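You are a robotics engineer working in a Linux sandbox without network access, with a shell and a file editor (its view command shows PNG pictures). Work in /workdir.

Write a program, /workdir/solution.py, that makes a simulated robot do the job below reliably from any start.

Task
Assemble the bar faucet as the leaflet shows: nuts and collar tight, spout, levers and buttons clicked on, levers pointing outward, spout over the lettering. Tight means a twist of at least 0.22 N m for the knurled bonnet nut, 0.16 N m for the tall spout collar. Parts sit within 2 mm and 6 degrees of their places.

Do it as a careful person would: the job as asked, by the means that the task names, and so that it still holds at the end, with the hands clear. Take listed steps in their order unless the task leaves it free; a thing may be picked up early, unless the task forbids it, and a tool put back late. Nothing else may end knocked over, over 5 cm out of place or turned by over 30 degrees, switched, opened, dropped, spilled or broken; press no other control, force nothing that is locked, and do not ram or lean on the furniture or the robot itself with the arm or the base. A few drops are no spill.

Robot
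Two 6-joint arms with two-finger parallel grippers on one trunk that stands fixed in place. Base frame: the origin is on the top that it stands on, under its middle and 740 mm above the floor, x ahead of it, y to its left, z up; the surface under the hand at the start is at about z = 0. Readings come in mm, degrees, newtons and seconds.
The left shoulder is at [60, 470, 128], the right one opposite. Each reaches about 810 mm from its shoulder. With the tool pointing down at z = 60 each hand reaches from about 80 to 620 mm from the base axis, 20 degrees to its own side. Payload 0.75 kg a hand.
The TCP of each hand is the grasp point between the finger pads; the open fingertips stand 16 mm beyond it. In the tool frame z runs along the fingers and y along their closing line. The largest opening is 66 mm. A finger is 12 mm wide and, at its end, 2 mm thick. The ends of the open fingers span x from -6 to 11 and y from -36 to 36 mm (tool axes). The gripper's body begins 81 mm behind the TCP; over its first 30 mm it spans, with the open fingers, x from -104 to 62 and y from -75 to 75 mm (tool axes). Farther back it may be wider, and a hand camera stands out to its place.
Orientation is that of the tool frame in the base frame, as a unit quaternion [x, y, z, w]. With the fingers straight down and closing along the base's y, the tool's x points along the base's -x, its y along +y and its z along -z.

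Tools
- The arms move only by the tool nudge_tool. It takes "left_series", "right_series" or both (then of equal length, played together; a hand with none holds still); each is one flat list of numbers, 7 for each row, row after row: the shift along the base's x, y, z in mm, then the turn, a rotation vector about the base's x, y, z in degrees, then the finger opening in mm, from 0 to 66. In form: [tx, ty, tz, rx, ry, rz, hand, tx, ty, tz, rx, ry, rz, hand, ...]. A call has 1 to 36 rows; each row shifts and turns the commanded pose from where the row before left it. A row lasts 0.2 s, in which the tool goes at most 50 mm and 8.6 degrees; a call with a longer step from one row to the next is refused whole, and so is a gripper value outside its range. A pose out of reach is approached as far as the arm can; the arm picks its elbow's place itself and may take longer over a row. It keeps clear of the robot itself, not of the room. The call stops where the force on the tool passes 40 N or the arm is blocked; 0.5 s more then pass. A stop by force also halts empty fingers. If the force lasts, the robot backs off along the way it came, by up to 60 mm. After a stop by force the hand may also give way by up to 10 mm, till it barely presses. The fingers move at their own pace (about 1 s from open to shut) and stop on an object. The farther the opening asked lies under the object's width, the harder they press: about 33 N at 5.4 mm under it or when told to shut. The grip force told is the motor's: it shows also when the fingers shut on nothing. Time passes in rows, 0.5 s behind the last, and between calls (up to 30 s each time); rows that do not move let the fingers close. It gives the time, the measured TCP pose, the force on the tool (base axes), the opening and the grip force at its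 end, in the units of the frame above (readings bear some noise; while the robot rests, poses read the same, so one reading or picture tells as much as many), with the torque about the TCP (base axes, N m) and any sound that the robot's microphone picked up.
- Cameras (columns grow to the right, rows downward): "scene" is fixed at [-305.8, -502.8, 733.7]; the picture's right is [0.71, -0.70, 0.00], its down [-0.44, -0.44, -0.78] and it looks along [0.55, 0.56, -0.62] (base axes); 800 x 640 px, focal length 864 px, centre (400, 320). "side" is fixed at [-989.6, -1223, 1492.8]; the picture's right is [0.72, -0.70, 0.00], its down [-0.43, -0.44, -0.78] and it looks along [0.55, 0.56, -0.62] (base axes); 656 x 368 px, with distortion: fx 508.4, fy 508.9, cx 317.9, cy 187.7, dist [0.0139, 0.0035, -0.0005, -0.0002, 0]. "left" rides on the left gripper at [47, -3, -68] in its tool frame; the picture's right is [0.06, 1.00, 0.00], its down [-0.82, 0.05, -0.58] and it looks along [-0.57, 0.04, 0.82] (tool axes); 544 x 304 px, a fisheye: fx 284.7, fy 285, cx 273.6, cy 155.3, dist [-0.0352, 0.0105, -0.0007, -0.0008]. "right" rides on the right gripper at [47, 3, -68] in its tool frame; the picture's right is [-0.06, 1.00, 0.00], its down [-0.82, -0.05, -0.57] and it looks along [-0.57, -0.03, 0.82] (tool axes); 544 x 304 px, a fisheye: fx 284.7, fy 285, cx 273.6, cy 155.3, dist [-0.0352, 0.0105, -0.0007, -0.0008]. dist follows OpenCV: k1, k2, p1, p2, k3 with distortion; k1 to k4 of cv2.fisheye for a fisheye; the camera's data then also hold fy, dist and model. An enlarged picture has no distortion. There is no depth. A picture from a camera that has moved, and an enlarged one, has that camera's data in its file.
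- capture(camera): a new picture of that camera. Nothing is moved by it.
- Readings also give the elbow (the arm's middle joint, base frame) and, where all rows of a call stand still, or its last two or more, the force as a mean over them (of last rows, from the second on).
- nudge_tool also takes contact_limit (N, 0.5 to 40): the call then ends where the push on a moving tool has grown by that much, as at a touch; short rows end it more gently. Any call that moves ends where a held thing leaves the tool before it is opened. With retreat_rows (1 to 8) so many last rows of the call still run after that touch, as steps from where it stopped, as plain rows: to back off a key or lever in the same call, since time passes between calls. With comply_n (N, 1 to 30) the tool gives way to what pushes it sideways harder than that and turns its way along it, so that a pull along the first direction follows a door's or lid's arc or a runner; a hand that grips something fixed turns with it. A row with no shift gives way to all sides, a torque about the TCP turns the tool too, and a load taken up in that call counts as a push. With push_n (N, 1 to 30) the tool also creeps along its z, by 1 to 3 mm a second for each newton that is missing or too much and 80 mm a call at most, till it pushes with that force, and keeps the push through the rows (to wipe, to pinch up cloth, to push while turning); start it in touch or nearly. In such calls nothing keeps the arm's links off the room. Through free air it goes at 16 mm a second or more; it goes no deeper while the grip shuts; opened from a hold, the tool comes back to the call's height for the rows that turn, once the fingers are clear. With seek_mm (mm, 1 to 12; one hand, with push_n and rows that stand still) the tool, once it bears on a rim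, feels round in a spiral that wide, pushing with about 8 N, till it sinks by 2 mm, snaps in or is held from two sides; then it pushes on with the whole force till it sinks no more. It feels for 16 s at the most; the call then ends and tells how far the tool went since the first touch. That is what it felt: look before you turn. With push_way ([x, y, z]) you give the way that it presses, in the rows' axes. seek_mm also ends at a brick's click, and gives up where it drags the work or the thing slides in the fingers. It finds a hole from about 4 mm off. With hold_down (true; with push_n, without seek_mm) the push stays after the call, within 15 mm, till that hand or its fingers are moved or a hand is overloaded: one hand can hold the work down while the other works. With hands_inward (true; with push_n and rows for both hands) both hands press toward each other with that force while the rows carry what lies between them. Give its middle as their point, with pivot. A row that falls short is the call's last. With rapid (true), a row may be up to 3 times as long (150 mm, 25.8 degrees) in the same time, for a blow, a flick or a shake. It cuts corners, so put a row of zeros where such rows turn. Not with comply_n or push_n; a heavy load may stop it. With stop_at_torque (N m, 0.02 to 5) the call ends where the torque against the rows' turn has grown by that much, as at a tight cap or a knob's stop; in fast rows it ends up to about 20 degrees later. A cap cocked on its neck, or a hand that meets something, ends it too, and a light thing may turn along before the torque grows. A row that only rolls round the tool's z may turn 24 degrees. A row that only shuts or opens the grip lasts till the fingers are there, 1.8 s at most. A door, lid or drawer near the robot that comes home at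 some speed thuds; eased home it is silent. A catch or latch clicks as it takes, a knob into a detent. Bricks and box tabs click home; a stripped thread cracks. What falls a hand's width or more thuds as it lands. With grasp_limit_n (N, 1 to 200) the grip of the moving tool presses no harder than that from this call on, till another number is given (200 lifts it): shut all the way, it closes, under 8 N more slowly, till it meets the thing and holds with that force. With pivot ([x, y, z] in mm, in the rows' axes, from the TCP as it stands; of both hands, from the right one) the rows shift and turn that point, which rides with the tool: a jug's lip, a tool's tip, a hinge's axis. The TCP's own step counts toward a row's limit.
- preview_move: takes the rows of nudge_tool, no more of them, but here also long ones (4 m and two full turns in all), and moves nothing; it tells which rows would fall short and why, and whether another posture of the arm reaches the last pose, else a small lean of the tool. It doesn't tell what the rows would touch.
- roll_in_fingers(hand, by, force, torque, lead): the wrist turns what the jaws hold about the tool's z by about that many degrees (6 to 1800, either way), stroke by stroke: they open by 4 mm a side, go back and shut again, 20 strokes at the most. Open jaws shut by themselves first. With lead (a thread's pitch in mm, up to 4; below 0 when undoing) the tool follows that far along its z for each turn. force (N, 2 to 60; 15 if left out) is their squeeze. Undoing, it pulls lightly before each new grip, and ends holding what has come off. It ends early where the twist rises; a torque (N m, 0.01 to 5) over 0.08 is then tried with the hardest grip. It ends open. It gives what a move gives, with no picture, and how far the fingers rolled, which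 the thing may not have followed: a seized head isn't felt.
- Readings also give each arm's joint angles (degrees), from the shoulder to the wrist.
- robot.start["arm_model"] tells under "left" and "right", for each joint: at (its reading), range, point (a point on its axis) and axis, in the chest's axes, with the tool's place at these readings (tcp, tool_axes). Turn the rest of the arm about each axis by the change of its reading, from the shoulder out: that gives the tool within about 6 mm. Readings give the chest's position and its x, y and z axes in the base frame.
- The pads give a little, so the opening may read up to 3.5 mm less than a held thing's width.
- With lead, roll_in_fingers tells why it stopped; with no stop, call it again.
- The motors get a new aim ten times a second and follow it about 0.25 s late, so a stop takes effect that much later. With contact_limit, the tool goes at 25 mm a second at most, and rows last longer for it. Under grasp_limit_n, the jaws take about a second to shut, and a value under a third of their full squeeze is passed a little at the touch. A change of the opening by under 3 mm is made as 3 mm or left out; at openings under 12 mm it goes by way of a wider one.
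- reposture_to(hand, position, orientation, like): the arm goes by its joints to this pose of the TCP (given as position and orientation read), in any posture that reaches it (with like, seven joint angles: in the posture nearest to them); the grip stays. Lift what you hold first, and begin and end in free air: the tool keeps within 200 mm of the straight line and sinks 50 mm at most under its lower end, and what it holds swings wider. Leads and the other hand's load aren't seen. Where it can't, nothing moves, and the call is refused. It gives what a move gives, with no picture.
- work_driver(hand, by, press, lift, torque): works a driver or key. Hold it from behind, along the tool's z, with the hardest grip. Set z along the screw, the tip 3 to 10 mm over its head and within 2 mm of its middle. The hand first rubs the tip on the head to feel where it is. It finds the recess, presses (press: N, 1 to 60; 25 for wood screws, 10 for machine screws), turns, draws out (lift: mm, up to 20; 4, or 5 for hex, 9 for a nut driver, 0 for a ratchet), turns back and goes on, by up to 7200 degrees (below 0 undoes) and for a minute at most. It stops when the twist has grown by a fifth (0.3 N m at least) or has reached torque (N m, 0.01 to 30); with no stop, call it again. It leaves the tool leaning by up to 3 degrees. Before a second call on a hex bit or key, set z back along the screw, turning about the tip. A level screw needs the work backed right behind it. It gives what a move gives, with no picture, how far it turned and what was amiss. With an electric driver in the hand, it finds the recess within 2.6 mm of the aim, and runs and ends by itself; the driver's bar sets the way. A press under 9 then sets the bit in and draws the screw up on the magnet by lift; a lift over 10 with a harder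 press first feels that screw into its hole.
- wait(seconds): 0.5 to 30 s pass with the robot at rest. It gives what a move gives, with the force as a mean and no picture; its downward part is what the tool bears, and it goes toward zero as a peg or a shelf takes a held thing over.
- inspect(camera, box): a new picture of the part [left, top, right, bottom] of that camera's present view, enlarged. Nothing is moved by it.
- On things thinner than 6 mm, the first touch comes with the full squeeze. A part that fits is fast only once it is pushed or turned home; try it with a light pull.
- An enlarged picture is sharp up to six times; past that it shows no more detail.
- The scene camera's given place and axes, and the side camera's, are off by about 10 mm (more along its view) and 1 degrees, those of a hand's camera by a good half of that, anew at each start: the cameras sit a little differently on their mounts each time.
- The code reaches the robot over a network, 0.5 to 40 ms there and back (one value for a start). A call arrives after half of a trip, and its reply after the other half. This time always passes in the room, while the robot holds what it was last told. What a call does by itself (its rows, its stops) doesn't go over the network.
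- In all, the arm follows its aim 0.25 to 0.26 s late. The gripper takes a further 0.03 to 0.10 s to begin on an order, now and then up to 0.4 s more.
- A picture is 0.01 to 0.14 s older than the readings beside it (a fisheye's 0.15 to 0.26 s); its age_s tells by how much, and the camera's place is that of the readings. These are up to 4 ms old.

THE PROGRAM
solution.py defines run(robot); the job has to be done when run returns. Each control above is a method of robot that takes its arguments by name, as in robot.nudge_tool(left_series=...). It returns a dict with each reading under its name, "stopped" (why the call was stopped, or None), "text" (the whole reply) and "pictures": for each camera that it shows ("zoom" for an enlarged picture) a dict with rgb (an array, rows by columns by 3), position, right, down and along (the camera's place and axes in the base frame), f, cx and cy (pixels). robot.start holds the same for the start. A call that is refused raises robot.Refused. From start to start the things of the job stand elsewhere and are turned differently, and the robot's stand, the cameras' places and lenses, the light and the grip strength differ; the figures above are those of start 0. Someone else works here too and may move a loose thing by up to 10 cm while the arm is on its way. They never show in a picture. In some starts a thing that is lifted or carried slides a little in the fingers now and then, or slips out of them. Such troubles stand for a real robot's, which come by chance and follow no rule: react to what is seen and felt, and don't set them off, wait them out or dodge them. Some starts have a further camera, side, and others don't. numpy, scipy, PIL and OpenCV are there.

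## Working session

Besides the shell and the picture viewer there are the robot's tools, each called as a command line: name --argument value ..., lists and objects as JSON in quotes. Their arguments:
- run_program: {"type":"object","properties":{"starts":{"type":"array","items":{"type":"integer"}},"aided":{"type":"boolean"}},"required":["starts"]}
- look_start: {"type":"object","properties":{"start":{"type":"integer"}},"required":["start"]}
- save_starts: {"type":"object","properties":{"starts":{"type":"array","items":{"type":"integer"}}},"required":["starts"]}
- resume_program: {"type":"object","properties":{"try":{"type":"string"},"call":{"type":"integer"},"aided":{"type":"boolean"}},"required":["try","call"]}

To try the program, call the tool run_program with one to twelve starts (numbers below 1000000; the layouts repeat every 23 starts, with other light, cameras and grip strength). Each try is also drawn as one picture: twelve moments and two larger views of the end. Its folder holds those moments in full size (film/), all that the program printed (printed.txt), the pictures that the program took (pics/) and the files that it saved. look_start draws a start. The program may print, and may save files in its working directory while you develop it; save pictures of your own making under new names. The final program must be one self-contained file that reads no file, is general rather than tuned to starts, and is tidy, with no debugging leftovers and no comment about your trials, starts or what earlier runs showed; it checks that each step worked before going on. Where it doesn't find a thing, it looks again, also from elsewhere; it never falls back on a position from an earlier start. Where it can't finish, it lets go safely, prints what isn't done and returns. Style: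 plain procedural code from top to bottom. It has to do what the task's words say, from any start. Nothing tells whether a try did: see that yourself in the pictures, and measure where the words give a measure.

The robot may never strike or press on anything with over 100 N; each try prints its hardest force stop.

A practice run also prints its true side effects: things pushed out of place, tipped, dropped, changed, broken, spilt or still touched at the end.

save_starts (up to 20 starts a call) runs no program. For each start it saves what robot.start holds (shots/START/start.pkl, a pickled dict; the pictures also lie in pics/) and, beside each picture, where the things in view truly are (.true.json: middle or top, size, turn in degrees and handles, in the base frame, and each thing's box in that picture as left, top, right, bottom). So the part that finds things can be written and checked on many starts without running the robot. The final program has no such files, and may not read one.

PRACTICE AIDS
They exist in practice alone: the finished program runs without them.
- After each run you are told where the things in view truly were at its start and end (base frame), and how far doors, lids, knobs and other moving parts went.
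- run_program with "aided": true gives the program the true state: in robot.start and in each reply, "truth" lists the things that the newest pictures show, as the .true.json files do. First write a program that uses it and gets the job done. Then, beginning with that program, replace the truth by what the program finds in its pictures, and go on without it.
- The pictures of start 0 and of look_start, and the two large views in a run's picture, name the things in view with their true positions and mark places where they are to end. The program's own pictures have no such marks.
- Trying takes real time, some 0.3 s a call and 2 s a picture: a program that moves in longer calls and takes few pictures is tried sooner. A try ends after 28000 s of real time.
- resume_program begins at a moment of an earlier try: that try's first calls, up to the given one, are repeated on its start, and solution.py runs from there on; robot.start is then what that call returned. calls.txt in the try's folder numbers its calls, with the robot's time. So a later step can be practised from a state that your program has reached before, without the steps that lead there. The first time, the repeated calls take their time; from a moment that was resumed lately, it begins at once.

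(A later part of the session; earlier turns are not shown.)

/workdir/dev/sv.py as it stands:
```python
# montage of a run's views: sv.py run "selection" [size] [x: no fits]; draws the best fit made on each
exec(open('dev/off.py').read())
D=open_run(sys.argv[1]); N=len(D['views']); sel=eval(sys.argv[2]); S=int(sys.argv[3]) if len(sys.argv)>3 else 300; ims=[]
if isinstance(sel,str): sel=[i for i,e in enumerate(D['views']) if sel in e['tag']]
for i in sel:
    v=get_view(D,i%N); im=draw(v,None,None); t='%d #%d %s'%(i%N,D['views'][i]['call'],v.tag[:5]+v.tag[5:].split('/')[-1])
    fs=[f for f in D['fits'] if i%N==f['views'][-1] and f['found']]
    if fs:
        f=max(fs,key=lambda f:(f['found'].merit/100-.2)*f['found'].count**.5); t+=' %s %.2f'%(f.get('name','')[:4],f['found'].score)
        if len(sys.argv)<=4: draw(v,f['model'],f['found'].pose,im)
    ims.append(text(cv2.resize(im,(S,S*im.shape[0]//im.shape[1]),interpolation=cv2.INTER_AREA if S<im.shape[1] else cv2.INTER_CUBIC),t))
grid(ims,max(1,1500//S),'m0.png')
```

run_program --starts '[242,243,244,245,246,247,248,249,250,251,252,257]'

```text
start 242: the program ran to its end; ended at 1562 s after 1049 calls; force stops 0; side effects: none; picture: runs/043_start242/film.png
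truly, at the start (base frame, mm): brass tap body middle [318.0, 16.0, 36.0], turned -86.0 degrees; chrome deck cover middle [421.0, 253.0, 18.0], turned 78.0 degrees; seat seal middle [425.0, 113.0, 5.0], turned 176.0 degrees; seat seal middle [330.0, 403.0, 5.0], turned 102.0 degrees; seat seal middle [222.0, 266.0, 15.0], turned 82.0 degrees; valve cartridge middle [332.0, 315.0, 33.0], turned -93.0 degrees; valve cartridge middle [200.0, 212.0, 23.0], turned -17.0 degrees; knurled bonnet nut middle [507.0, -263.0, 16.0], turned 57.0 degrees; knurled bonnet nut middle [455.0, -42.0, 16.0], turned -178.0 degrees; tall spout collar middle [251.0, -408.0, 18.0], turned -23.0 degrees; red banded lever middle [312.0, -196.0, 24.0], turned -90.0 degrees; blue banded lever middle [414.0, -380.0, 14.0], turned 21.0 degrees; index button middle [432.0, -159.0, 16.0], turned -90.0 degrees; index button middle [432.0, -219.0, 16.0], turned -90.0 degrees; gooseneck spout middle [378.0, -304.0, 100.0], turned -90.0 degrees; spout parts board middle [337.0, -234.0, 27.0], turned -90.0 degrees
truly, at the end (base frame, mm): brass tap body middle [317.0, 16.0, 36.0], turned -86.0 degrees; chrome deck cover middle [316.0, 17.0, 44.0], turned -87.0 degrees; valve cartridge middle [314.0, 67.0, 80.0], turned -117.0 degrees; valve cartridge middle [320.0, -35.0, 80.0], turned -60.0 degrees; knurled bonnet nut middle [320.0, -34.0, 70.0], turned 96.0 degrees; knurled bonnet nut middle [313.0, 67.0, 70.0], turned 160.0 degrees; tall spout collar middle [317.0, 16.0, 76.0], turned 72.0 degrees; red banded lever middle [312.0, 92.0, 101.0], turned -87.0 degrees; blue banded lever middle [322.0, -59.0, 101.0], turned -84.0 degrees; index button middle [313.0, 67.0, 116.0], turned -41.0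 degrees; index button middle [320.0, -34.0, 116.0], turned -72.0 degrees; gooseneck spout middle [275.0, 14.0, 146.0], turned -87.0 degrees; valve parts board middle [339.0, 269.0, 5.0], turned -93.0 degrees; spout parts board middle [337.0, -234.0, 27.0], turned -90.0 degrees; leaflet middle [600.0, 42.0, 133.0], turned -90.0 degrees
Trouble: the cover slipped out of the fingers
Trouble: the fingers cannot get at the nut
The faucet is assembled.

start 243: the program ran to its end; ended at 1538 s after 1031 calls; force stops 0; side effects: none; picture: runs/043_start243/film.png
truly, at the start (base frame, mm): brass tap body middle [323.0, -3.0, 36.0], turned -89.0 degrees; chrome deck cover middle [398.0, 217.0, 18.0], turned -151.0 degrees; seat seal middle [267.0, 211.0, 15.0], turned -61.0 degrees; seat seal middle [324.0, 445.0, 5.0], turned 66.0 degrees; seat seal middle [147.0, 64.0, 5.0], turned -176.0 degrees; valve cartridge middle [325.0, 305.0, 33.0], turned -90.0 degrees; valve cartridge middle [518.0, 340.0, 10.0], turned -90.0 degrees; knurled bonnet nut middle [225.0, -110.0, 16.0], turned -77.0 degrees; knurled bonnet nut middle [443.0, -105.0, 16.0], turned -66.0 degrees; tall spout collar middle [420.0, -388.0, 18.0], turned 129.0 degrees; red banded lever middle [310.0, -202.0, 24.0], turned -90.0 degrees; blue banded lever middle [155.0, -331.0, 14.0], turned 160.0 degrees; index button middle [430.0, -165.0, 16.0], turned -90.0 degrees; index button middle [430.0, -225.0, 16.0], turned -90.0 degrees; gooseneck spout middle [375.0, -310.0, 100.0], turned -90.0 degrees; spout parts board middle [335.0, -240.0, 27.0], turned -90.0 degrees
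truly, at the end (base frame, mm): brass tap body middle [320.0, -6.0, 36.0], turned -90.0 degrees; chrome deck cover middle [319.0, -7.0, 44.0], turned 90.0 degrees; seat seal middle [320.0, 45.0, 51.0], turned -74.0 degrees; seat seal middle [320.0, -57.0, 51.0], turned -5.0 degrees; seat seal middle [320.0, -6.0, 51.0], turned 160.0 degrees; valve cartridge middle [320.0, 45.0, 80.0], turned -120.0 degrees; valve cartridge middle [320.0, -57.0, 80.0], turned 115.0 degrees; knurled bonnet nut middle [320.0, 45.0, 70.0], turned -74.0 degrees; knurled bonnet nut middle [320.0, -57.0, 70.0], turned -59.0 degrees; tall spout collar middle [320.0, -6.0, 76.0], turned -98.0 degrees; red banded lever middle [321.0, 69.0, 101.0], turned -91.0 degrees; blue banded lever middle [320.0, -82.0, 101.0], turned -91.0 degrees; index button middle [320.0, 45.0, 116.0], turned -45.0 degrees; index button middle [320.0, -57.0, 116.0], turned -60.0 degrees; gooseneck spout middle [279.0, -4.0, 146.0], turned -92.0 degrees; valve parts board middle [335.0, 260.0, 5.0], turned -90.0 degrees
Trouble: the left arm cannot reach there
The faucet is assembled.

start 244: the program ran to its end; ended at 1397 s after 926 calls; force stops 0; side effects: none; picture: runs/043_start244/film.png
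truly, at the start (base frame, mm): brass tap body middle [273.0, 4.0, 36.0], turned -87.0 degrees; chrome deck cover middle [384.0, 287.0, 18.0], turned -19.0 degrees; seat seal middle [376.0, -65.0, 5.0], turned -87.0 degrees; seat seal middle [328.0, 204.0, 15.0], turned -2.0 degrees; seat seal middle [388.0, 108.0, 5.0], turned 4.0 degrees; valve cartridge middle [275.0, 305.0, 33.0], turned -90.0 degrees; valve cartridge middle [175.0, -18.0, 23.0], turned 172.0 degrees; knurled bonnet nut middle [283.0, -403.0, 16.0], turned -103.0 degrees; knurled bonnet nut middle [433.0, -281.0, 16.0], turned -166.0 degrees; tall spout collar middle [182.0, -194.0, 28.0], turned -101.0 degrees; red banded lever middle [260.0, -202.0, 24.0], turned -90.0 degrees; blue banded lever middle [135.0, -272.0, 14.0], turned 71.0 degrees; index button middle [380.0, -165.0, 16.0], turned -90.0 degrees; index button middle [380.0, -225.0, 16.0], turned -90.0 degrees; gooseneck spout middle [325.0, -310.0, 100.0], turned -90.0 degrees; spout parts board middle [285.0, -240.0, 27.0], turned -90.0 degrees
truly, at the end (base frame, mm): brass tap body middle [268.0, 4.0, 36.0], turned -85.0 degrees; chrome deck cover middle [268.0, 4.0, 44.0], turned -85.0 degrees; valve cartridge middle [264.0, 55.0, 80.0], turned -101.0 degrees; valve cartridge middle [272.0, -47.0, 80.0], turned -138.0 degrees; knurled bonnet nut middle [272.0, -46.0, 70.0], turned -19.0 degrees; knurled bonnet nut middle [264.0, 55.0, 70.0], turned -9.0 degrees; tall spout collar middle [268.0, 4.0, 76.0], turned 98.0 degrees; red banded lever middle [262.0, 80.0, 101.0], turned -85.0 degrees; blue banded lever middle [275.0, -71.0, 101.0], turned -83.0 degrees; index button middle [264.0, 55.0, 116.0], turned -69.0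 degrees; index button middle [272.0, -46.0, 116.0], turned -76.0 degrees; gooseneck spout middle [227.0, 2.0, 146.0], turned -87.0 degrees; valve parts board middle [285.0, 260.0, 5.0], turned -90.0 degrees; spout parts board middle [285.0, -240.0, 27.0], turned -90.0 degrees; leaflet middle [558.0, 6.0, 133.0], turned -91.0 degrees
Trouble: the seal had to be pushed down
The faucet is assembled.

start 245: the program ran to its end; ended at 1340 s after 897 calls; force stops 1, the hardest at 40 N; side effects: none; picture: runs/043_start245/film.png
truly, at the start (base frame, mm): brass tap body middle [299.0, -36.0, 36.0], turned -88.0 degrees; chrome deck cover middle [400.0, 323.0, 18.0], turned -67.0 degrees; seat seal middle [429.0, 61.0, 5.0], turned -80.0 degrees; seat seal middle [196.0, -140.0, 5.0], turned -162.0 degrees; seat seal middle [1.0, 87.0, 5.0], turned 28.0 degrees; valve cartridge middle [294.0, 280.0, 33.0], turned -96.0 degrees; valve cartridge middle [163.0, -40.0, 23.0], turned -35.0 degrees; knurled bonnet nut middle [424.0, -36.0, 16.0], turned -8.0 degrees; knurled bonnet nut middle [421.0, -99.0, 16.0], turned -53.0 degrees; tall spout collar middle [107.0, -297.0, 18.0], turned -89.0 degrees; red banded lever middle [260.0, -252.0, 24.0], turned -90.0 degrees; blue banded lever middle [396.0, -444.0, 14.0], turned -29.0 degrees; index button middle [380.0, -215.0, 16.0], turned -90.0 degrees; index button middle [380.0, -275.0, 16.0], turned -90.0 degrees; gooseneck spout middle [325.0, -360.0, 100.0], turned -90.0 degrees; spout parts board middle [285.0, -290.0, 27.0], turned -90.0 degrees
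truly, at the end (base frame, mm): brass tap body middle [297.0, -38.0, 36.0], turned -89.0 degrees; chrome deck cover middle [298.0, -38.0, 44.0], turned 91.0 degrees; seat seal middle [296.0, 12.0, 51.0], turned 20.0 degrees; seat seal middle [298.0, -89.0, 51.0], turned -26.0 degrees; valve cartridge middle [296.0, 13.0, 80.0], turned -110.0 degrees; valve cartridge middle [298.0, -89.0, 80.0], turned -48.0 degrees; knurled bonnet nut middle [296.0, 13.0, 70.0], turned -93.0 degrees; knurled bonnet nut middle [298.0, -89.0, 70.0], turned -107.0 degrees; tall spout collar middle [297.0, -38.0, 76.0], turned -84.0 degrees; red banded lever middle [296.0, 37.0, 101.0], turned -89.0 degrees; blue banded lever middle [298.0, -114.0, 101.0], turned -89.0 degrees; index button middle [296.0, 13.0, 116.0], turned -14.0 degrees; index button middle [298.0, -89.0, 116.0], turned -58.0 degrees; gooseneck spout middle [256.0, -39.0, 146.0], turned -89.0 degrees; spout parts board middle [285.0, -290.0, 27.0], turned -90.0 degrees; valve parts board middle [300.0, 234.0, 5.0], turned -96.0 degrees
Trouble: the seal is no longer there
The faucet is assembled.

start 246: the program ran to its end; ended at 1383 s after 947 calls; force stops 0; side effects: none; picture: runs/043_start246/film.png
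truly, at the start (base frame, mm): brass tap body middle [277.0, -36.0, 36.0], turned -94.0 degrees; chrome deck cover middle [388.0, 290.0, 18.0], turned -84.0 degrees; seat seal middle [124.0, 139.0, 5.0], turned -77.0 degrees; seat seal middle [140.0, 68.0, 5.0], turned 139.0 degrees; seat seal middle [151.0, -133.0, 5.0], turned 21.0 degrees; valve cartridge middle [275.0, 255.0, 33.0], turned -90.0 degrees; valve cartridge middle [166.0, 341.0, 23.0], turned -55.0 degrees; knurled bonnet nut middle [237.0, -430.0, 16.0], turned 10.0 degrees; knurled bonnet nut middle [462.0, -302.0, 16.0], turned -114.0 degrees; tall spout collar middle [180.0, -389.0, 28.0], turned -92.0 degrees; red banded lever middle [268.0, -246.0, 24.0], turned -88.0 degrees; blue banded lever middle [328.0, -249.0, 24.0], turned -88.0 degrees; index button middle [387.0, -204.0, 16.0], turned -88.0 degrees; index button middle [389.0, -264.0, 16.0], turned -88.0 degrees; gooseneck spout middle [337.0, -352.0, 100.0], turned -88.0 degrees; valve parts board middle [285.0, 210.0, 5.0], turned -90.0 degrees
truly, at the end (base frame, mm): brass tap body middle [273.0, -37.0, 36.0], turned -94.0 degrees; chrome deck cover middle [273.0, -37.0, 44.0], turned -94.0 degrees; seat seal middle [277.0, 14.0, 51.0], turned -63.0 degrees; seat seal middle [270.0, -87.0, 51.0], turned 118.0 degrees; seat seal middle [273.0, -37.0, 51.0], turned 27.0 degrees; valve cartridge middle [277.0, 14.0, 80.0], turned -111.0 degrees; valve cartridge middle [270.0, -87.0, 80.0], turned 60.0 degrees; knurled bonnet nut middle [270.0, -87.0, 70.0], turned 86.0 degrees; knurled bonnet nut middle [277.0, 14.0, 70.0], turned -54.0 degrees; tall spout collar middle [273.0, -37.0, 76.0], turned -78.0 degrees; red banded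 lever middle [279.0, 39.0, 101.0], turned -95.0 degrees; blue banded lever middle [268.0, -112.0, 101.0], turned -94.0 degrees; index button middle [277.0, 14.0, 116.0], turned -62.0 degrees; index button middle [270.0, -87.0, 116.0], turned -61.0 degrees; gooseneck spout middle [232.0, -33.0, 146.0], turned -96.0 degrees; spout parts board middle [294.0, -283.0, 27.0], turned -88.0 degrees
Trouble: the lever is no longer there
The faucet is assembled.

start 247: the program ran to its end; ended at 1529 s after 1041 calls; force stops 0; side effects: none; picture: runs/043_start247/film.png
truly, at the start (base frame, mm): brass tap body middle [325.0, 5.0, 36.0], turned -88.0 degrees; chrome deck cover middle [383.0, 313.0, 18.0], turned 94.0 degrees; seat seal middle [449.0, 418.0, 5.0], turned -76.0 degrees; seat seal middle [232.0, 323.0, 15.0], turned -85.0 degrees; seat seal middle [430.0, 74.0, 5.0], turned 39.0 degrees; valve cartridge middle [313.0, 301.0, 33.0], turned -95.0 degrees; valve cartridge middle [483.0, 287.0, 23.0], turned -118.0 degrees; knurled bonnet nut middle [215.0, -93.0, 16.0], turned -118.0 degrees; knurled bonnet nut middle [190.0, -377.0, 16.0], turned -20.0 degrees; tall spout collar middle [497.0, -291.0, 18.0], turned -16.0 degrees; red banded lever middle [310.0, -202.0, 24.0], turned -90.0 degrees; blue banded lever middle [239.0, -298.0, 24.0], turned 120.0 degrees; index button middle [430.0, -165.0, 16.0], turned -90.0 degrees; index button middle [430.0, -225.0, 16.0], turned -90.0 degrees; gooseneck spout middle [375.0, -310.0, 100.0], turned -90.0 degrees; spout parts board middle [335.0, -240.0, 27.0], turned -90.0 degrees
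truly, at the end (base frame, mm): brass tap body middle [317.0, 9.0, 36.0], turned -83.0 degrees; chrome deck cover middle [316.0, 10.0, 44.0], turned 97.0 degrees; seat seal middle [322.0, -41.0, 51.0], turned -145.0 degrees; seat seal middle [310.0, 60.0, 51.0], turned -91.0 degrees; valve cartridge middle [310.0, 60.0, 80.0], turned -118.0 degrees; valve cartridge middle [323.0, -41.0, 80.0], turned 143.0 degrees; knurled bonnet nut middle [310.0, 60.0, 70.0], turned -77.0 degrees; knurled bonnet nut middle [323.0, -41.0, 70.0], turned -163.0 degrees; tall spout collar middle [317.0, 9.0, 76.0], turned 121.0 degrees; red banded lever middle [307.0, 84.0, 101.0], turned -83.0 degrees; blue banded lever middle [325.0, -66.0, 101.0], turned -84.0 degrees; index button middle [310.0, 60.0, 115.0], turned -38.0 degrees; index button middle [323.0, -41.0, 116.0], turned -84.0 degrees; gooseneck spout middle [276.0, 5.0, 146.0], turned -84.0 degrees; valve parts board middle [320.0, 255.0, 5.0], turned -95.0 degrees; spout parts board middle [335.0, -240.0, 27.0], turned -90.0 degrees
The faucet is assembled.

start 248: the program ran to its end; ended at 1324 s after 886 calls; force stops 2, the hardest at 40 N; side effects: none; picture: runs/043_start248/film.png
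truly, at the start (base frame, mm): brass tap body middle [295.0, -38.0, 36.0], turned -93.0 degrees; chrome deck cover middle [447.0, 139.0, 16.0], turned 99.0 degrees; seat seal middle [85.0, 178.0, 5.0], turned -119.0 degrees; seat seal middle [538.0, 238.0, 5.0], turned 84.0 degrees; seat seal middle [385.0, 308.0, 15.0], turned 148.0 degrees; valve cartridge middle [310.0, 263.0, 33.0], turned -87.0 degrees; valve cartridge middle [460.0, -31.0, 23.0], turned -168.0 degrees; knurled bonnet nut middle [317.0, -442.0, 16.0], turned -107.0 degrees; knurled bonnet nut middle [443.0, -164.0, 21.0], turned -117.0 degrees; tall spout collar middle [254.0, -255.0, 28.0], turned -82.0 degrees; red banded lever middle [310.0, -252.0, 24.0], turned -90.0 degrees; blue banded lever middle [446.0, -448.0, 14.0], turned -8.0 degrees; index button middle [430.0, -215.0, 16.0], turned -90.0 degrees; index button middle [430.0, -275.0, 16.0], turned -90.0 degrees; gooseneck spout middle [375.0, -360.0, 100.0], turned -90.0 degrees; valve parts board middle [322.0, 218.0, 5.0], turned -87.0 degrees
truly, at the end (base frame, mm): brass tap body middle [291.0, -42.0, 36.0], turned -94.0 degrees; chrome deck cover middle [292.0, -41.0, 44.0], turned -94.0 degrees; seat seal middle [291.0, -42.0, 51.0], turned -18.0 degrees; valve cartridge middle [295.0, 9.0, 80.0], turned -106.0 degrees; valve cartridge middle [288.0, -93.0, 80.0], turned -158.0 degrees; knurled bonnet nut middle [288.0, -93.0, 70.0], turned -16.0 degrees; knurled bonnet nut middle [294.0, 9.0, 70.0], turned -162.0 degrees; tall spout collar middle [291.0, -42.0, 76.0], turned -92.0 degrees; red banded lever middle [296.0, 33.0, 101.0], turned -94.0 degrees; blue banded lever middle [286.0, -117.0, 101.0], turned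 -95.0 degrees; index button middle [294.0, 9.0, 116.0], turned -59.0 degrees; index button middle [288.0, -93.0, 116.0], turned -71.0 degrees; gooseneck spout middle [250.0, -39.0, 146.0], turned -94.0 degrees; valve parts board middle [322.0, 218.0, 5.0], turned -87.0 degrees; spout parts board middle [334.0, -290.0, 27.0], turned -90.0 degrees; leaflet middle [612.0, -67.0, 133.0], turned -91.0 degrees
Trouble: the right arm was held up on its way
Trouble: the right arm was held up on its way
The faucet is assembled.

start 249: the program ran to its end; ended at 1552 s after 1043 calls; force stops 0; side effects: none; picture: runs/043_start249/film.png
truly, at the start (base frame, mm): brass tap body middle [314.0, 14.0, 36.0], turned -89.0 degrees; chrome deck cover middle [291.0, 216.0, 18.0], turned -27.0 degrees; seat seal middle [115.0, 162.0, 5.0], turned -151.0 degrees; seat seal middle [277.0, 312.0, 15.0], turned -76.0 degrees; seat seal middle [158.0, 70.0, 5.0], turned -94.0 degrees; valve cartridge middle [323.0, 312.0, 33.0], turned -89.0 degrees; valve cartridge middle [407.0, 437.0, 10.0], turned -158.0 degrees; knurled bonnet nut middle [401.0, -388.0, 17.0], turned -174.0 degrees; knurled bonnet nut middle [194.0, -119.0, 20.0], turned -77.0 degrees; tall spout collar middle [204.0, -388.0, 18.0], turned -47.0 degrees; red banded lever middle [310.0, -202.0, 24.0], turned -90.0 degrees; blue banded lever middle [432.0, 98.0, 14.0], turned 74.0 degrees; index button middle [430.0, -165.0, 16.0], turned -90.0 degrees; index button middle [430.0, -225.0, 16.0], turned -90.0 degrees; gooseneck spout middle [375.0, -310.0, 100.0], turned -90.0 degrees; valve parts board middle [334.0, 267.0, 5.0], turned -89.0 degrees
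truly, at the end (base frame, mm): brass tap body middle [309.0, 19.0, 36.0], turned -88.0 degrees; chrome deck cover middle [309.0, 18.0, 44.0], turned -88.0 degrees; seat seal middle [311.0, -32.0, 51.0], turned 33.0 degrees; seat seal middle [310.0, 19.0, 51.0], turned -69.0 degrees; valve cartridge middle [308.0, 70.0, 80.0], turned -118.0 degrees; valve cartridge middle [311.0, -32.0, 80.0], turned -175.0 degrees; knurled bonnet nut middle [311.0, -32.0, 70.0], turned -159.0 degrees; knurled bonnet nut middle [307.0, 70.0, 70.0], turned -116.0 degrees; tall spout collar middle [309.0, 19.0, 76.0], turned 112.0 degrees; red banded lever middle [307.0, 94.0, 101.0], turned -88.0 degrees; blue banded lever middle [312.0, -57.0, 101.0], turned -88.0 degrees; index button middle [308.0, 70.0, 115.0], turned -43.0 degrees; index button middle [311.0, -32.0, 116.0], turned -58.0 degrees; gooseneck spout middle [268.0, 17.0, 146.0], turned -87.0 degrees; valve parts board middle [334.0, 267.0, 5.0], turned -89.0 degrees; spout parts board middle [334.0, -240.0, 27.0], turned -90.0 degrees
Trouble: the cover is no longer there
The faucet is assembled.

start 250: the program ran to its end; ended at 1416 s after 951 calls; force stops 0; side effects: none; picture: runs/043_start250/film.png
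truly, at the start (base frame, mm): brass tap body middle [311.0, 17.0, 36.0], turned -88.0 degrees; chrome deck cover middle [396.0, 200.0, 18.0], turned -12.0 degrees; seat seal middle [262.0, 421.0, 5.0], turned 64.0 degrees; seat seal middle [69.0, 254.0, 5.0], turned -118.0 degrees; seat seal middle [469.0, 83.0, 5.0], turned -161.0 degrees; valve cartridge middle [325.0, 305.0, 33.0], turned -90.0 degrees; valve cartridge middle [211.0, 8.0, 23.0], turned -11.0 degrees; knurled bonnet nut middle [166.0, 145.0, 16.0], turned 150.0 degrees; knurled bonnet nut middle [167.0, -273.0, 16.0], turned 23.0 degrees; tall spout collar middle [442.0, -96.0, 18.0], turned 126.0 degrees; red banded lever middle [310.0, -202.0, 24.0], turned -90.0 degrees; blue banded lever middle [337.0, -393.0, 14.0], turned -88.0 degrees; index button middle [430.0, -165.0, 16.0], turned -90.0 degrees; index button middle [430.0, -225.0, 16.0], turned -90.0 degrees; gooseneck spout middle [375.0, -310.0, 100.0], turned -90.0 degrees; valve parts board middle [335.0, 260.0, 5.0], turned -90.0 degrees
truly, at the end (base frame, mm): brass tap body middle [307.0, 19.0, 36.0], turned -87.0 degrees; chrome deck cover middle [307.0, 20.0, 44.0], turned -87.0 degrees; seat seal middle [305.0, 70.0, 51.0], turned 16.0 degrees; seat seal middle [310.0, -32.0, 51.0], turned 121.0 degrees; seat seal middle [308.0, 20.0, 51.0], turned -72.0 degrees; valve cartridge middle [310.0, -32.0, 80.0], turned 35.0 degrees; knurled bonnet nut middle [305.0, 70.0, 70.0], turned 158.0 degrees; knurled bonnet nut middle [310.0, -31.0, 70.0], turned 9.0 degrees; tall spout collar middle [307.0, 19.0, 76.0], turned 57.0 degrees; red banded lever middle [304.0, 95.0, 101.0], turned -87.0 degrees; blue banded lever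 middle [311.0, -56.0, 101.0], turned -88.0 degrees; index button middle [305.0, 70.0, 116.0], turned -67.0 degrees; index button middle [310.0, -31.0, 116.0], turned -76.0 degrees; gooseneck spout middle [266.0, 18.0, 146.0], turned -88.0 degrees; valve parts board middle [335.0, 260.0, 5.0], turned -90.0 degrees; spout parts board middle [334.0, -240.0, 27.0], turned -90.0 degrees
The faucet is assembled.

start 251: the program ran to its end; ended at 1357 s after 936 calls; force stops 0; side effects: none; picture: runs/043_start251/film.png
truly, at the start (base frame, mm): brass tap body middle [335.0, -1.0, 36.0], turned -92.0 degrees; chrome deck cover middle [431.0, 254.0, 18.0], turned -95.0 degrees; seat seal middle [145.0, 85.0, 5.0], turned -49.0 degrees; seat seal middle [278.0, 158.0, 15.0], turned 6.0 degrees; seat seal middle [456.0, 77.0, 5.0], turned 125.0 degrees; valve cartridge middle [345.0, 307.0, 33.0], turned -95.0 degrees; valve cartridge middle [183.0, 265.0, 23.0], turned 49.0 degrees; knurled bonnet nut middle [471.0, -118.0, 21.0], turned -71.0 degrees; knurled bonnet nut middle [384.0, -193.0, 26.0], turned 10.0 degrees; tall spout collar middle [257.0, -404.0, 18.0], turned -17.0 degrees; red banded lever middle [310.0, -202.0, 24.0], turned -90.0 degrees; blue banded lever middle [172.0, -156.0, 14.0], turned -50.0 degrees; index button middle [430.0, -165.0, 16.0], turned -90.0 degrees; index button middle [430.0, -225.0, 16.0], turned -90.0 degrees; gooseneck spout middle [375.0, -310.0, 100.0], turned -90.0 degrees; valve parts board middle [351.0, 261.0, 5.0], turned -95.0 degrees
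truly, at the end (base frame, mm): brass tap body middle [325.0, 5.0, 36.0], turned -88.0 degrees; chrome deck cover middle [324.0, 5.0, 44.0], turned -88.0 degrees; seat seal middle [326.0, -46.0, 51.0], turned -64.0 degrees; seat seal middle [323.0, 55.0, 51.0], turned -1.0 degrees; valve cartridge middle [324.0, 56.0, 80.0], turned -122.0 degrees; valve cartridge middle [327.0, -46.0, 80.0], turned 35.0 degrees; knurled bonnet nut middle [323.0, 56.0, 70.0], turned -67.0 degrees; knurled bonnet nut middle [326.0, -46.0, 70.0], turned 30.0 degrees; tall spout collar middle [325.0, 5.0, 76.0], turned 88.0 degrees; red banded lever middle [323.0, 81.0, 101.0], turned -88.0 degrees; blue banded lever middle [328.0, -70.0, 101.0], turned -88.0 degrees; index button middle [323.0, 56.0, 116.0], turned -43.0 degrees; index button middle [326.0, -46.0, 116.0], turned -58.0 degrees; gooseneck spout middle [284.0, 4.0, 146.0], turned -88.0 degrees; spout parts board middle [335.0, -240.0, 27.0], turned -90.0 degrees; valve parts board middle [351.0, 261.0, 5.0], turned -95.0 degrees
The faucet is assembled.

start 252: the program ran to its end; ended at 1523 s after 1012 calls; force stops 0; side effects: none; picture: runs/043_start252/film.png
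truly, at the start (base frame, mm): brass tap body middle [321.0, 14.0, 36.0], turned -87.0 degrees; chrome deck cover middle [489.0, 290.0, 17.0], turned -5.0 degrees; seat seal middle [200.0, -74.0, 5.0], turned -121.0 degrees; seat seal middle [400.0, 193.0, 15.0], turned -145.0 degrees; seat seal middle [339.0, 199.0, 15.0], turned 132.0 degrees; valve cartridge middle [337.0, 310.0, 33.0], turned -85.0 degrees; valve cartridge middle [181.0, 155.0, 23.0], turned -113.0 degrees; knurled bonnet nut middle [304.0, -383.0, 16.0], turned 39.0 degrees; knurled bonnet nut middle [480.0, -294.0, 16.0], turned 180.0 degrees; tall spout collar middle [448.0, -55.0, 18.0], turned 53.0 degrees; red banded lever middle [310.0, -202.0, 24.0], turned -90.0 degrees; blue banded lever middle [386.0, -391.0, 10.0], turned -26.0 degrees; index button middle [430.0, -165.0, 16.0], turned -90.0 degrees; index button middle [430.0, -225.0, 16.0], turned -90.0 degrees; gooseneck spout middle [375.0, -310.0, 100.0], turned -90.0 degrees; valve parts board middle [352.0, 266.0, 5.0], turned -85.0 degrees
truly, at the end (base frame, mm): brass tap body middle [316.0, 13.0, 36.0], turned -88.0 degrees; chrome deck cover middle [317.0, 14.0, 44.0], turned -88.0 degrees; seat seal middle [317.0, 13.0, 51.0], turned -126.0 degrees; seat seal middle [318.0, -37.0, 51.0], turned 33.0 degrees; seat seal middle [314.0, 64.0, 51.0], turned 123.0 degrees; valve cartridge middle [314.0, 64.0, 80.0], turned -112.0 degrees; valve cartridge middle [318.0, -37.0, 80.0], turned -125.0 degrees; knurled bonnet nut middle [318.0, -37.0, 70.0], turned 149.0 degrees; knurled bonnet nut middle [314.0, 64.0, 70.0], turned 79.0 degrees; tall spout collar middle [316.0, 13.0, 76.0], turned -65.0 degrees; red banded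 lever middle [313.0, 89.0, 101.0], turned -87.0 degrees; blue banded lever middle [319.0, -62.0, 101.0], turned -88.0 degrees; index button middle [314.0, 64.0, 116.0], turned -43.0 degrees; index button middle [318.0, -37.0, 116.0], turned -59.0 degrees; gooseneck spout middle [275.0, 11.0, 146.0], turned -87.0 degrees; valve parts board middle [352.0, 266.0, 5.0], turned -85.0 degrees
The faucet is assembled.

start 257: the program ran to its end; ended at 1479 s after 1005 calls; force stops 0; side effects: none; picture: runs/043_start257/film.png
truly, at the start (base frame, mm): brass tap body middle [321.0, 10.0, 36.0], turned -92.0 degrees; chrome deck cover middle [490.0, 291.0, 15.0], turned -21.0 degrees; seat seal middle [175.0, 429.0, 5.0], turned 40.0 degrees; seat seal middle [212.0, 1.0, 5.0], turned 53.0 degrees; seat seal middle [278.0, 378.0, 9.0], turned -145.0 degrees; valve cartridge middle [325.0, 305.0, 33.0], turned -90.0 degrees; valve cartridge middle [398.0, 154.0, 33.0], turned 80.0 degrees; knurled bonnet nut middle [329.0, -371.0, 16.0], turned 30.0 degrees; knurled bonnet nut middle [213.0, -68.0, 16.0], turned -81.0 degrees; tall spout collar middle [232.0, -382.0, 18.0], turned -175.0 degrees; red banded lever middle [310.0, -202.0, 24.0], turned -90.0 degrees; blue banded lever middle [452.0, 47.0, 14.0], turned -118.0 degrees; index button middle [430.0, -165.0, 16.0], turned -90.0 degrees; index button middle [430.0, -225.0, 16.0], turned -90.0 degrees; gooseneck spout middle [375.0, -310.0, 100.0], turned -90.0 degrees; spout parts board middle [335.0, -240.0, 27.0], turned -90.0 degrees
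truly, at the end (base frame, mm): brass tap body middle [316.0, 14.0, 36.0], turned -91.0 degrees; chrome deck cover middle [315.0, 15.0, 44.0], turned -91.0 degrees; seat seal middle [315.0, -36.0, 51.0], turned -131.0 degrees; seat seal middle [317.0, 65.0, 51.0], turned 81.0 degrees; seat seal middle [316.0, 14.0, 51.0], turned 87.0 degrees; valve cartridge middle [315.0, -36.0, 80.0], turned -134.0 degrees; valve cartridge middle [317.0, 65.0, 80.0], turned 49.0 degrees; knurled bonnet nut middle [315.0, -36.0, 70.0], turned -149.0 degrees; knurled bonnet nut middle [317.0, 65.0, 70.0], turned -138.0 degrees; tall spout collar middle [316.0, 14.0, 76.0], turned 83.0 degrees; red banded lever middle [317.0, 90.0, 101.0], turned -91.0 degrees; blue banded lever middle [313.0, -61.0, 101.0], turned -94.0 degrees; index button middle [317.0, 65.0, 116.0], turned -46.0 degrees; index button middle [315.0, -36.0, 116.0], turned -60.0 degrees; gooseneck spout middle [274.0, 16.0, 146.0], turned -92.0 degrees; valve parts board middle [335.0, 260.0, 5.0], turned -90.0 degrees
Trouble: the cartridge is no longer there
The faucet is assembled.
```

```bash
cd /workdir; cmp solution.py /tmp/final_042.py && cp solution.py /workdir/dev/final_042.py
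./mk; tail -3 solution.py
```

```text
    finally:
        if LOG.job: _rec('world',tag='end',call=LOG.calls,**_world(LOG.job))
        print('calls',LOG.calls,'pics',LOG.pics,'real %.0f'%(_time.time()-LOG.t0),'cpu %.0f'%_time.process_time())
```

run_program --starts '[248,234,242,243,245]'

```text
start 248: the program ran to its end; ended at 2726 s after 1943 calls; force stops 1, the hardest at 40 N; side effects: none; picture: runs/044_start248/film.png
truly, at the start (base frame, mm): brass tap body middle [295.0, -38.0, 36.0], turned -93.0 degrees; chrome deck cover middle [447.0, 139.0, 16.0], turned 99.0 degrees; seat seal middle [85.0, 178.0, 5.0], turned -119.0 degrees; seat seal middle [538.0, 238.0, 5.0], turned 84.0 degrees; seat seal middle [385.0, 308.0, 15.0], turned 148.0 degrees; valve cartridge middle [310.0, 263.0, 33.0], turned -87.0 degrees; valve cartridge middle [460.0, -31.0, 23.0], turned -168.0 degrees; knurled bonnet nut middle [317.0, -442.0, 16.0], turned -107.0 degrees; knurled bonnet nut middle [443.0, -164.0, 21.0], turned -117.0 degrees; tall spout collar middle [254.0, -255.0, 28.0], turned -82.0 degrees; red banded lever middle [310.0, -252.0, 24.0], turned -90.0 degrees; blue banded lever middle [446.0, -448.0, 14.0], turned -8.0 degrees; index button middle [430.0, -215.0, 16.0], turned -90.0 degrees; index button middle [430.0, -275.0, 16.0], turned -90.0 degrees; gooseneck spout middle [375.0, -360.0, 100.0], turned -90.0 degrees; valve parts board middle [322.0, 218.0, 5.0], turned -87.0 degrees
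truly, at the end (base frame, mm): brass tap body middle [294.0, -39.0, 36.0], turned -93.0 degrees; chrome deck cover middle [294.0, -38.0, 44.0], turned -93.0 degrees; seat seal middle [294.0, -39.0, 51.0], turned 177.0 degrees; valve cartridge middle [297.0, 12.0, 80.0], turned -106.0 degrees; valve cartridge middle [291.0, -89.0, 80.0], turned -157.0 degrees; knurled bonnet nut middle [291.0, -89.0, 70.0], turned -16.0 degrees; knurled bonnet nut middle [297.0, 12.0, 70.0], turned -145.0 degrees; tall spout collar middle [294.0, -39.0, 76.0], turned -101.0 degrees; red banded lever middle [299.0, 37.0, 101.0], turned -94.0 degrees; blue banded lever middle [289.0, -114.0, 101.0], turned -93.0 degrees; index button middle [297.0, 11.0, 118.0], turned -59.0 degrees; index button middle [430.0, -275.0, 16.0], turned -90.0 degrees; gooseneck spout middle [375.0, -360.0, 100.0], turned -90.0 degrees; valve parts board middle [322.0, 218.0, 5.0], turned -87.0 degrees; spout parts board middle [335.0, -290.0, 27.0], turned -90.0 degrees; leaflet middle [612.0, -67.0, 133.0], turned -91.0 degrees
#768 butt1: the button is not on its spot
#887 butt1: no button is to be seen
#990 butt1: no button is to be seen
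#1099 butt1: no button is to be seen
#1202 butt1: no button is to be seen
#1304 butt1: no button is to be seen
#1413 butt1: no button is to be seen
#1517 butt1: no button is to be seen
#1620 butt1: no button is to be seen
#1730 butt1: no button is to be seen
#1833 butt1: no button is to be seen
#1936 butt1: no button is to be seen
Not done: the red button at the hot port, the blue button at the cold port, the spout at the middle port.
calls 1943 pics 1036 real 3823 cpu 665

start 234: the program ran to its end; ended at 1485 s after 975 calls; force stops 0; side effects: none; picture: runs/044_start234/film.png
truly, at the start (base frame, mm): brass tap body middle [321.0, 10.0, 36.0], turned -92.0 degrees; chrome deck cover middle [490.0, 291.0, 15.0], turned -21.0 degrees; seat seal middle [175.0, 429.0, 5.0], turned 40.0 degrees; seat seal middle [212.0, 1.0, 5.0], turned 53.0 degrees; seat seal middle [278.0, 378.0, 9.0], turned -145.0 degrees; valve cartridge middle [325.0, 305.0, 33.0], turned -90.0 degrees; valve cartridge middle [398.0, 154.0, 33.0], turned 80.0 degrees; knurled bonnet nut middle [329.0, -371.0, 16.0], turned 30.0 degrees; knurled bonnet nut middle [213.0, -68.0, 16.0], turned -81.0 degrees; tall spout collar middle [232.0, -382.0, 18.0], turned -175.0 degrees; red banded lever middle [310.0, -202.0, 24.0], turned -90.0 degrees; blue banded lever middle [452.0, 47.0, 14.0], turned -118.0 degrees; index button middle [430.0, -165.0, 16.0], turned -90.0 degrees; index button middle [430.0, -225.0, 16.0], turned -90.0 degrees; gooseneck spout middle [375.0, -310.0, 100.0], turned -90.0 degrees; spout parts board middle [335.0, -240.0, 27.0], turned -90.0 degrees
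truly, at the end (base frame, mm): brass tap body middle [319.0, 8.0, 36.0], turned -93.0 degrees; chrome deck cover middle [320.0, 8.0, 44.0], turned -93.0 degrees; seat seal middle [322.0, 59.0, 51.0], turned 75.0 degrees; valve cartridge middle [317.0, -42.0, 80.0], turned -137.0 degrees; valve cartridge middle [322.0, 59.0, 80.0], turned 47.0 degrees; knurled bonnet nut middle [317.0, -43.0, 70.0], turned -162.0 degrees; knurled bonnet nut middle [322.0, 59.0, 70.0], turned -155.0 degrees; tall spout collar middle [319.0, 8.0, 76.0], turned 80.0 degrees; red banded lever middle [324.0, 84.0, 101.0], turned -94.0 degrees; blue banded lever middle [317.0, -67.0, 101.0], turned -90.0 degrees; index button middle [322.0, 59.0, 116.0], turned -61.0 degrees; index button middle [317.0, -43.0, 116.0], turned -70.0 degrees; gooseneck spout middle [278.0, 11.0, 146.0], turned -93.0 degrees; valve parts board middle [335.0, 260.0, 5.0], turned -90.0 degrees; spout parts board middle [335.0, -240.0, 27.0], turned -90.0 degrees
The faucet is assembled.
calls 975 pics 339 real 2112 cpu 229

start 242: the program ran to its end; ended at 1537 s after 1007 calls; force stops 0; side effects: none; picture: runs/044_start242/film.png
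truly, at the start (base frame, mm): brass tap body middle [318.0, 16.0, 36.0], turned -86.0 degrees; chrome deck cover middle [421.0, 253.0, 18.0], turned 78.0 degrees; seat seal middle [425.0, 113.0, 5.0], turned 176.0 degrees; seat seal middle [330.0, 403.0, 5.0], turned 102.0 degrees; seat seal middle [222.0, 266.0, 15.0], turned 82.0 degrees; valve cartridge middle [332.0, 315.0, 33.0], turned -93.0 degrees; valve cartridge middle [200.0, 212.0, 23.0], turned -17.0 degrees; knurled bonnet nut middle [507.0, -263.0, 16.0], turned 57.0 degrees; knurled bonnet nut middle [455.0, -42.0, 16.0], turned -178.0 degrees; tall spout collar middle [251.0, -408.0, 18.0], turned -23.0 degrees; red banded lever middle [312.0, -196.0, 24.0], turned -90.0 degrees; blue banded lever middle [414.0, -380.0, 14.0], turned 21.0 degrees; index button middle [432.0, -159.0, 16.0], turned -90.0 degrees; index button middle [432.0, -219.0, 16.0], turned -90.0 degrees; gooseneck spout middle [378.0, -304.0, 100.0], turned -90.0 degrees; spout parts board middle [337.0, -234.0, 27.0], turned -90.0 degrees
truly, at the end (base frame, mm): brass tap body middle [316.0, 16.0, 36.0], turned -87.0 degrees; chrome deck cover middle [315.0, 17.0, 44.0], turned 93.0 degrees; valve cartridge middle [313.0, 67.0, 80.0], turned -119.0 degrees; valve cartridge middle [319.0, -34.0, 80.0], turned -60.0 degrees; knurled bonnet nut middle [319.0, -34.0, 70.0], turned 96.0 degrees; knurled bonnet nut middle [313.0, 67.0, 70.0], turned -171.0 degrees; tall spout collar middle [316.0, 16.0, 76.0], turned 57.0 degrees; red banded lever middle [312.0, 92.0, 101.0], turned -87.0 degrees; blue banded lever middle [320.0, -59.0, 101.0], turned -87.0 degrees; index button middle [313.0, 67.0, 116.0], turned -39.0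 degrees; index button middle [319.0, -34.0, 116.0], turned -72.0 degrees; gooseneck spout middle [275.0, 14.0, 146.0], turned -86.0 degrees; valve parts board middle [339.0, 269.0, 5.0], turned -93.0 degrees; spout parts board middle [337.0, -234.0, 27.0], turned -90.0 degrees; leaflet middle [600.0, 42.0, 133.0], turned -90.0 degrees
#370 cart-1: the cartridge is no longer there
The faucet is assembled.
calls 1007 pics 365 real 2178 cpu 264

start 243: the program ran to its end; ended at 1748 s after 1138 calls; force stops 0; side effects: none; picture: runs/044_start243/film.png
truly, at the start (base frame, mm): brass tap body middle [323.0, -3.0, 36.0], turned -89.0 degrees; chrome deck cover middle [398.0, 217.0, 18.0], turned -151.0 degrees; seat seal middle [267.0, 211.0, 15.0], turned -61.0 degrees; seat seal middle [324.0, 445.0, 5.0], turned 66.0 degrees; seat seal middle [147.0, 64.0, 5.0], turned -176.0 degrees; valve cartridge middle [325.0, 305.0, 33.0], turned -90.0 degrees; valve cartridge middle [518.0, 340.0, 10.0], turned -90.0 degrees; knurled bonnet nut middle [225.0, -110.0, 16.0], turned -77.0 degrees; knurled bonnet nut middle [443.0, -105.0, 16.0], turned -66.0 degrees; tall spout collar middle [420.0, -388.0, 18.0], turned 129.0 degrees; red banded lever middle [310.0, -202.0, 24.0], turned -90.0 degrees; blue banded lever middle [155.0, -331.0, 14.0], turned 160.0 degrees; index button middle [430.0, -165.0, 16.0], turned -90.0 degrees; index button middle [430.0, -225.0, 16.0], turned -90.0 degrees; gooseneck spout middle [375.0, -310.0, 100.0], turned -90.0 degrees; spout parts board middle [335.0, -240.0, 27.0], turned -90.0 degrees
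truly, at the end (base frame, mm): brass tap body middle [321.0, -3.0, 36.0], turned -89.0 degrees; chrome deck cover middle [321.0, -3.0, 44.0], turned 91.0 degrees; seat seal middle [321.0, 48.0, 51.0], turned -70.0 degrees; seat seal middle [322.0, -54.0, 51.0], turned -5.0 degrees; seat seal middle [321.0, -3.0, 51.0], turned 179.0 degrees; valve cartridge middle [320.0, 48.0, 80.0], turned -118.0 degrees; valve cartridge middle [322.0, -54.0, 80.0], turned 170.0 degrees; knurled bonnet nut middle [322.0, -54.0, 70.0], turned 48.0 degrees; knurled bonnet nut middle [320.0, 48.0, 70.0], turned 13.0 degrees; tall spout collar middle [321.0, -3.0, 76.0], turned -97.0 degrees; red banded lever middle [320.0, 73.0, 101.0], turned -89.0 degrees; blue banded lever middle [322.0, -78.0, 101.0], turned -89.0 degrees; index button middle [320.0, 48.0, 116.0], turned -44.0 degrees; index button middle [322.0, -54.0, 116.0], turned -60.0 degrees; gooseneck spout middle [280.0, -3.0, 146.0], turned -90.0 degrees; valve parts board middle [335.0, 260.0, 5.0], turned -90.0 degrees
#481 nut1: the nut slipped out of the fingers
#491 nut1: the nut is not on its spot
#510 nut1: the nut is no longer there
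The faucet is assembled.
calls 1138 pics 413 real 2401 cpu 285

start 245: the program ran to its end; ended at 1398 s after 925 calls; force stops 2, the hardest at 40 N; side effects: none; picture: runs/044_start245/film.png
truly, at the start (base frame, mm): brass tap body middle [299.0, -36.0, 36.0], turned -88.0 degrees; chrome deck cover middle [400.0, 323.0, 18.0], turned -67.0 degrees; seat seal middle [429.0, 61.0, 5.0], turned -80.0 degrees; seat seal middle [196.0, -140.0, 5.0], turned -162.0 degrees; seat seal middle [1.0, 87.0, 5.0], turned 28.0 degrees; valve cartridge middle [294.0, 280.0, 33.0], turned -96.0 degrees; valve cartridge middle [163.0, -40.0, 23.0], turned -35.0 degrees; knurled bonnet nut middle [424.0, -36.0, 16.0], turned -8.0 degrees; knurled bonnet nut middle [421.0, -99.0, 16.0], turned -53.0 degrees; tall spout collar middle [107.0, -297.0, 18.0], turned -89.0 degrees; red banded lever middle [260.0, -252.0, 24.0], turned -90.0 degrees; blue banded lever middle [396.0, -444.0, 14.0], turned -29.0 degrees; index button middle [380.0, -215.0, 16.0], turned -90.0 degrees; index button middle [380.0, -275.0, 16.0], turned -90.0 degrees; gooseneck spout middle [325.0, -360.0, 100.0], turned -90.0 degrees; spout parts board middle [285.0, -290.0, 27.0], turned -90.0 degrees
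truly, at the end (base frame, mm): brass tap body middle [297.0, -37.0, 36.0], turned -88.0 degrees; chrome deck cover middle [297.0, -36.0, 44.0], turned 92.0 degrees; seat seal middle [295.0, 13.0, 51.0], turned -5.0 degrees; seat seal middle [298.0, -88.0, 51.0], turned -28.0 degrees; valve cartridge middle [295.0, 14.0, 80.0], turned -109.0 degrees; valve cartridge middle [298.0, -88.0, 80.0], turned -47.0 degrees; knurled bonnet nut middle [295.0, 14.0, 70.0], turned -77.0 degrees; knurled bonnet nut middle [298.0, -88.0, 70.0], turned -63.0 degrees; tall spout collar middle [297.0, -37.0, 76.0], turned -83.0 degrees; red banded lever middle [295.0, 38.0, 101.0], turned -88.0 degrees; blue banded lever middle [299.0, -113.0, 101.0], turned -89.0 degrees; index button middle [295.0, 14.0, 116.0], turned -54.0 degrees; index button middle [298.0, -88.0, 116.0], turned -57.0 degrees; gooseneck spout middle [255.0, -38.0, 146.0], turned -89.0 degrees; spout parts board middle [285.0, -290.0, 27.0], turned -90.0 degrees; valve parts board middle [300.0, 234.0, 5.0], turned -96.0 degrees
#759 butt1: the button is no longer there
The faucet is assembled.
calls 925 pics 337 real 2004 cpu 226
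```

```bash
cd /workdir; ./lg 044_start248 735 775 200; grep -h "passed its limit" runs/044_*/log.txt | cut -c1-100; n=$(grep -m1 "not on its spot" runs/044_start248/log.txt | sed 's/.* v\([0-9]*\) .*/\1/'); python dev/sv.py 044_start248 "list(range($n-9,$n+1))" 300
```

```text
#738 v275 -> examine (red button [437.7 -219. 14.6] tilt 0 yaw -0 m2.6) cpu 5.2
#738 v275 -> plan_for plan right cost 17 slant 0 place False cpu 3.6
#738 v275 take_hold right (red button [437.7 -219. 14.6] tilt 0 yaw -0 m2.6) grip [2.9 1.6 15.5] sl0 open 36
#740 v276 fit button 0.69 n36 moved [-0. -0. 0.3 -0.2 0.3 0. ]
#744 v277 fit button 0.69 n35 moved [0. 0.4 -1.2 0.1 -0.3 -0. ]
#747 v277 -> take_hold w 14.8 tq [-0. -2.7 -1.9 0.1 0.2 0. ]
#749 v278 fit button 0.71 n18 moved [0.1 -0.1 1.1 0.5 -0.4 0. ]
#749 v278 -> sight_held True [2.8 -0.1 13.8] z [0.1 -0.1 -10. ]
#751 v279 fit asm 0.57 n364 moved [0.3 -0.5 -0.4 -0.2 -0. 0.1]
#751 v279 -> sight_body [303.1 -41.8 72. ] tilt 0 yaw -4
#752 v280 fit button 0.73 n19 moved [0.6 0.6 -2.3 -1. 0.6 -0. ]
#752 v280 -> sight_held True [2. -0.3 16.1] z [-0.1 -0. -10. ]
#754 v281 fit button 0.70 n19 moved [0.1 0. -0.2 -0. 0.1 -0. ]
#754 v281 -> sight_held True [1.9 -0.4 16.3] z [-0.1 -0. -10. ]
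#756 v281 -> bring_over [0.2 50.6 52.1] tilt 1 yaw 30
#757 v281 -> sink True [0.1 48.9 45.2] tilt 1 yaw 30 w 14.8 tq [0.2 3.5 -1.4 -0.1 0.4 0. ]
#759 v281 check <button 1> right
#760 v282 fit asm 0.57 n438 moved [-0.2 -0.3 -0.1 -0.1 0. -0.1]
#760 v282 -> sight_body [303. -42.1 71.9] tilt 0 yaw -4
#761 v283 fit asm 0.33 n24 moved [-0.1 -0.2 -0.4 0. 0.1 -0. ]
#761 v283 fit asm 0.60 n22 moved [-4.5 -4.5 13. 3.5 -2.4 0.6]
#761 v283 -> check_part None
#762 v283 !! stopped in row 4 (right hand): the force on the tool passed its limit at 40 N (the readings are from after the stop)
#763 v284 fit asm 0.56 n482 moved [1.7 -0.4 4.5 0.2 -0.1 1.9]
#763 v284 fit asm 0.56 n484 moved [1.7 -0.4 4.5 0.2 -0.1 1.9]
#764 v285 fit asm 0.57 n475 moved [0.2 -0.2 0.1 -0. -0. 0. ]
#764 v285 -> sight_body [303.2 -42.2 72. ] tilt 0 yaw -4
#765 v286 fit asm 0.35 n24 moved [0. -0.3 -0.1 0.1 0.2 -0. ]
#765 v286 fit asm 0.59 n22 moved [-4.7 -4.6 14.2 2.8 -4.6 0.2]
#765 v286 -> check_part None
#767 v287 fit asm 0.58 n371 moved [-0.5 0.1 0.2 0. 0. -0. ]
#767 v287 -> sight_body [302.6 -42.1 72.3] tilt 0 yaw -4
#768 v288 fit asm 0.35 n24 moved [0.4 -0.1 -0.9 -0.2 -0.3 0. ]
#768 v288 fit asm 0.56 n24 moved [-2.6 -7.6 9.8 9.5 -5.4 0.1]
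#768 v288 -> check_part None
#768 v288 TROUBLE the button is not on its spot @ carry_out
#768 v288 recover <button 1>
#768 v288 free_hand left
#768 v288 free_hand right
#769 v288 regain_body right
#772 v290 fit asm 0.59 n804 moved [0.2 0.4 -0.4 0.1 -0. 0. ]
#772 v290 carry_out <button 1>
#399 v189      !! stopped in row 23 (right hand): the force on the tool passed its limit at 40 N (th
#745 v268     !! heard: snap | stopped in row 6 (right hand): the force on the tool passed its limit
#762 v283    !! stopped in row 4 (right hand): the force on the tool passed its limit at 40 N (the r
```

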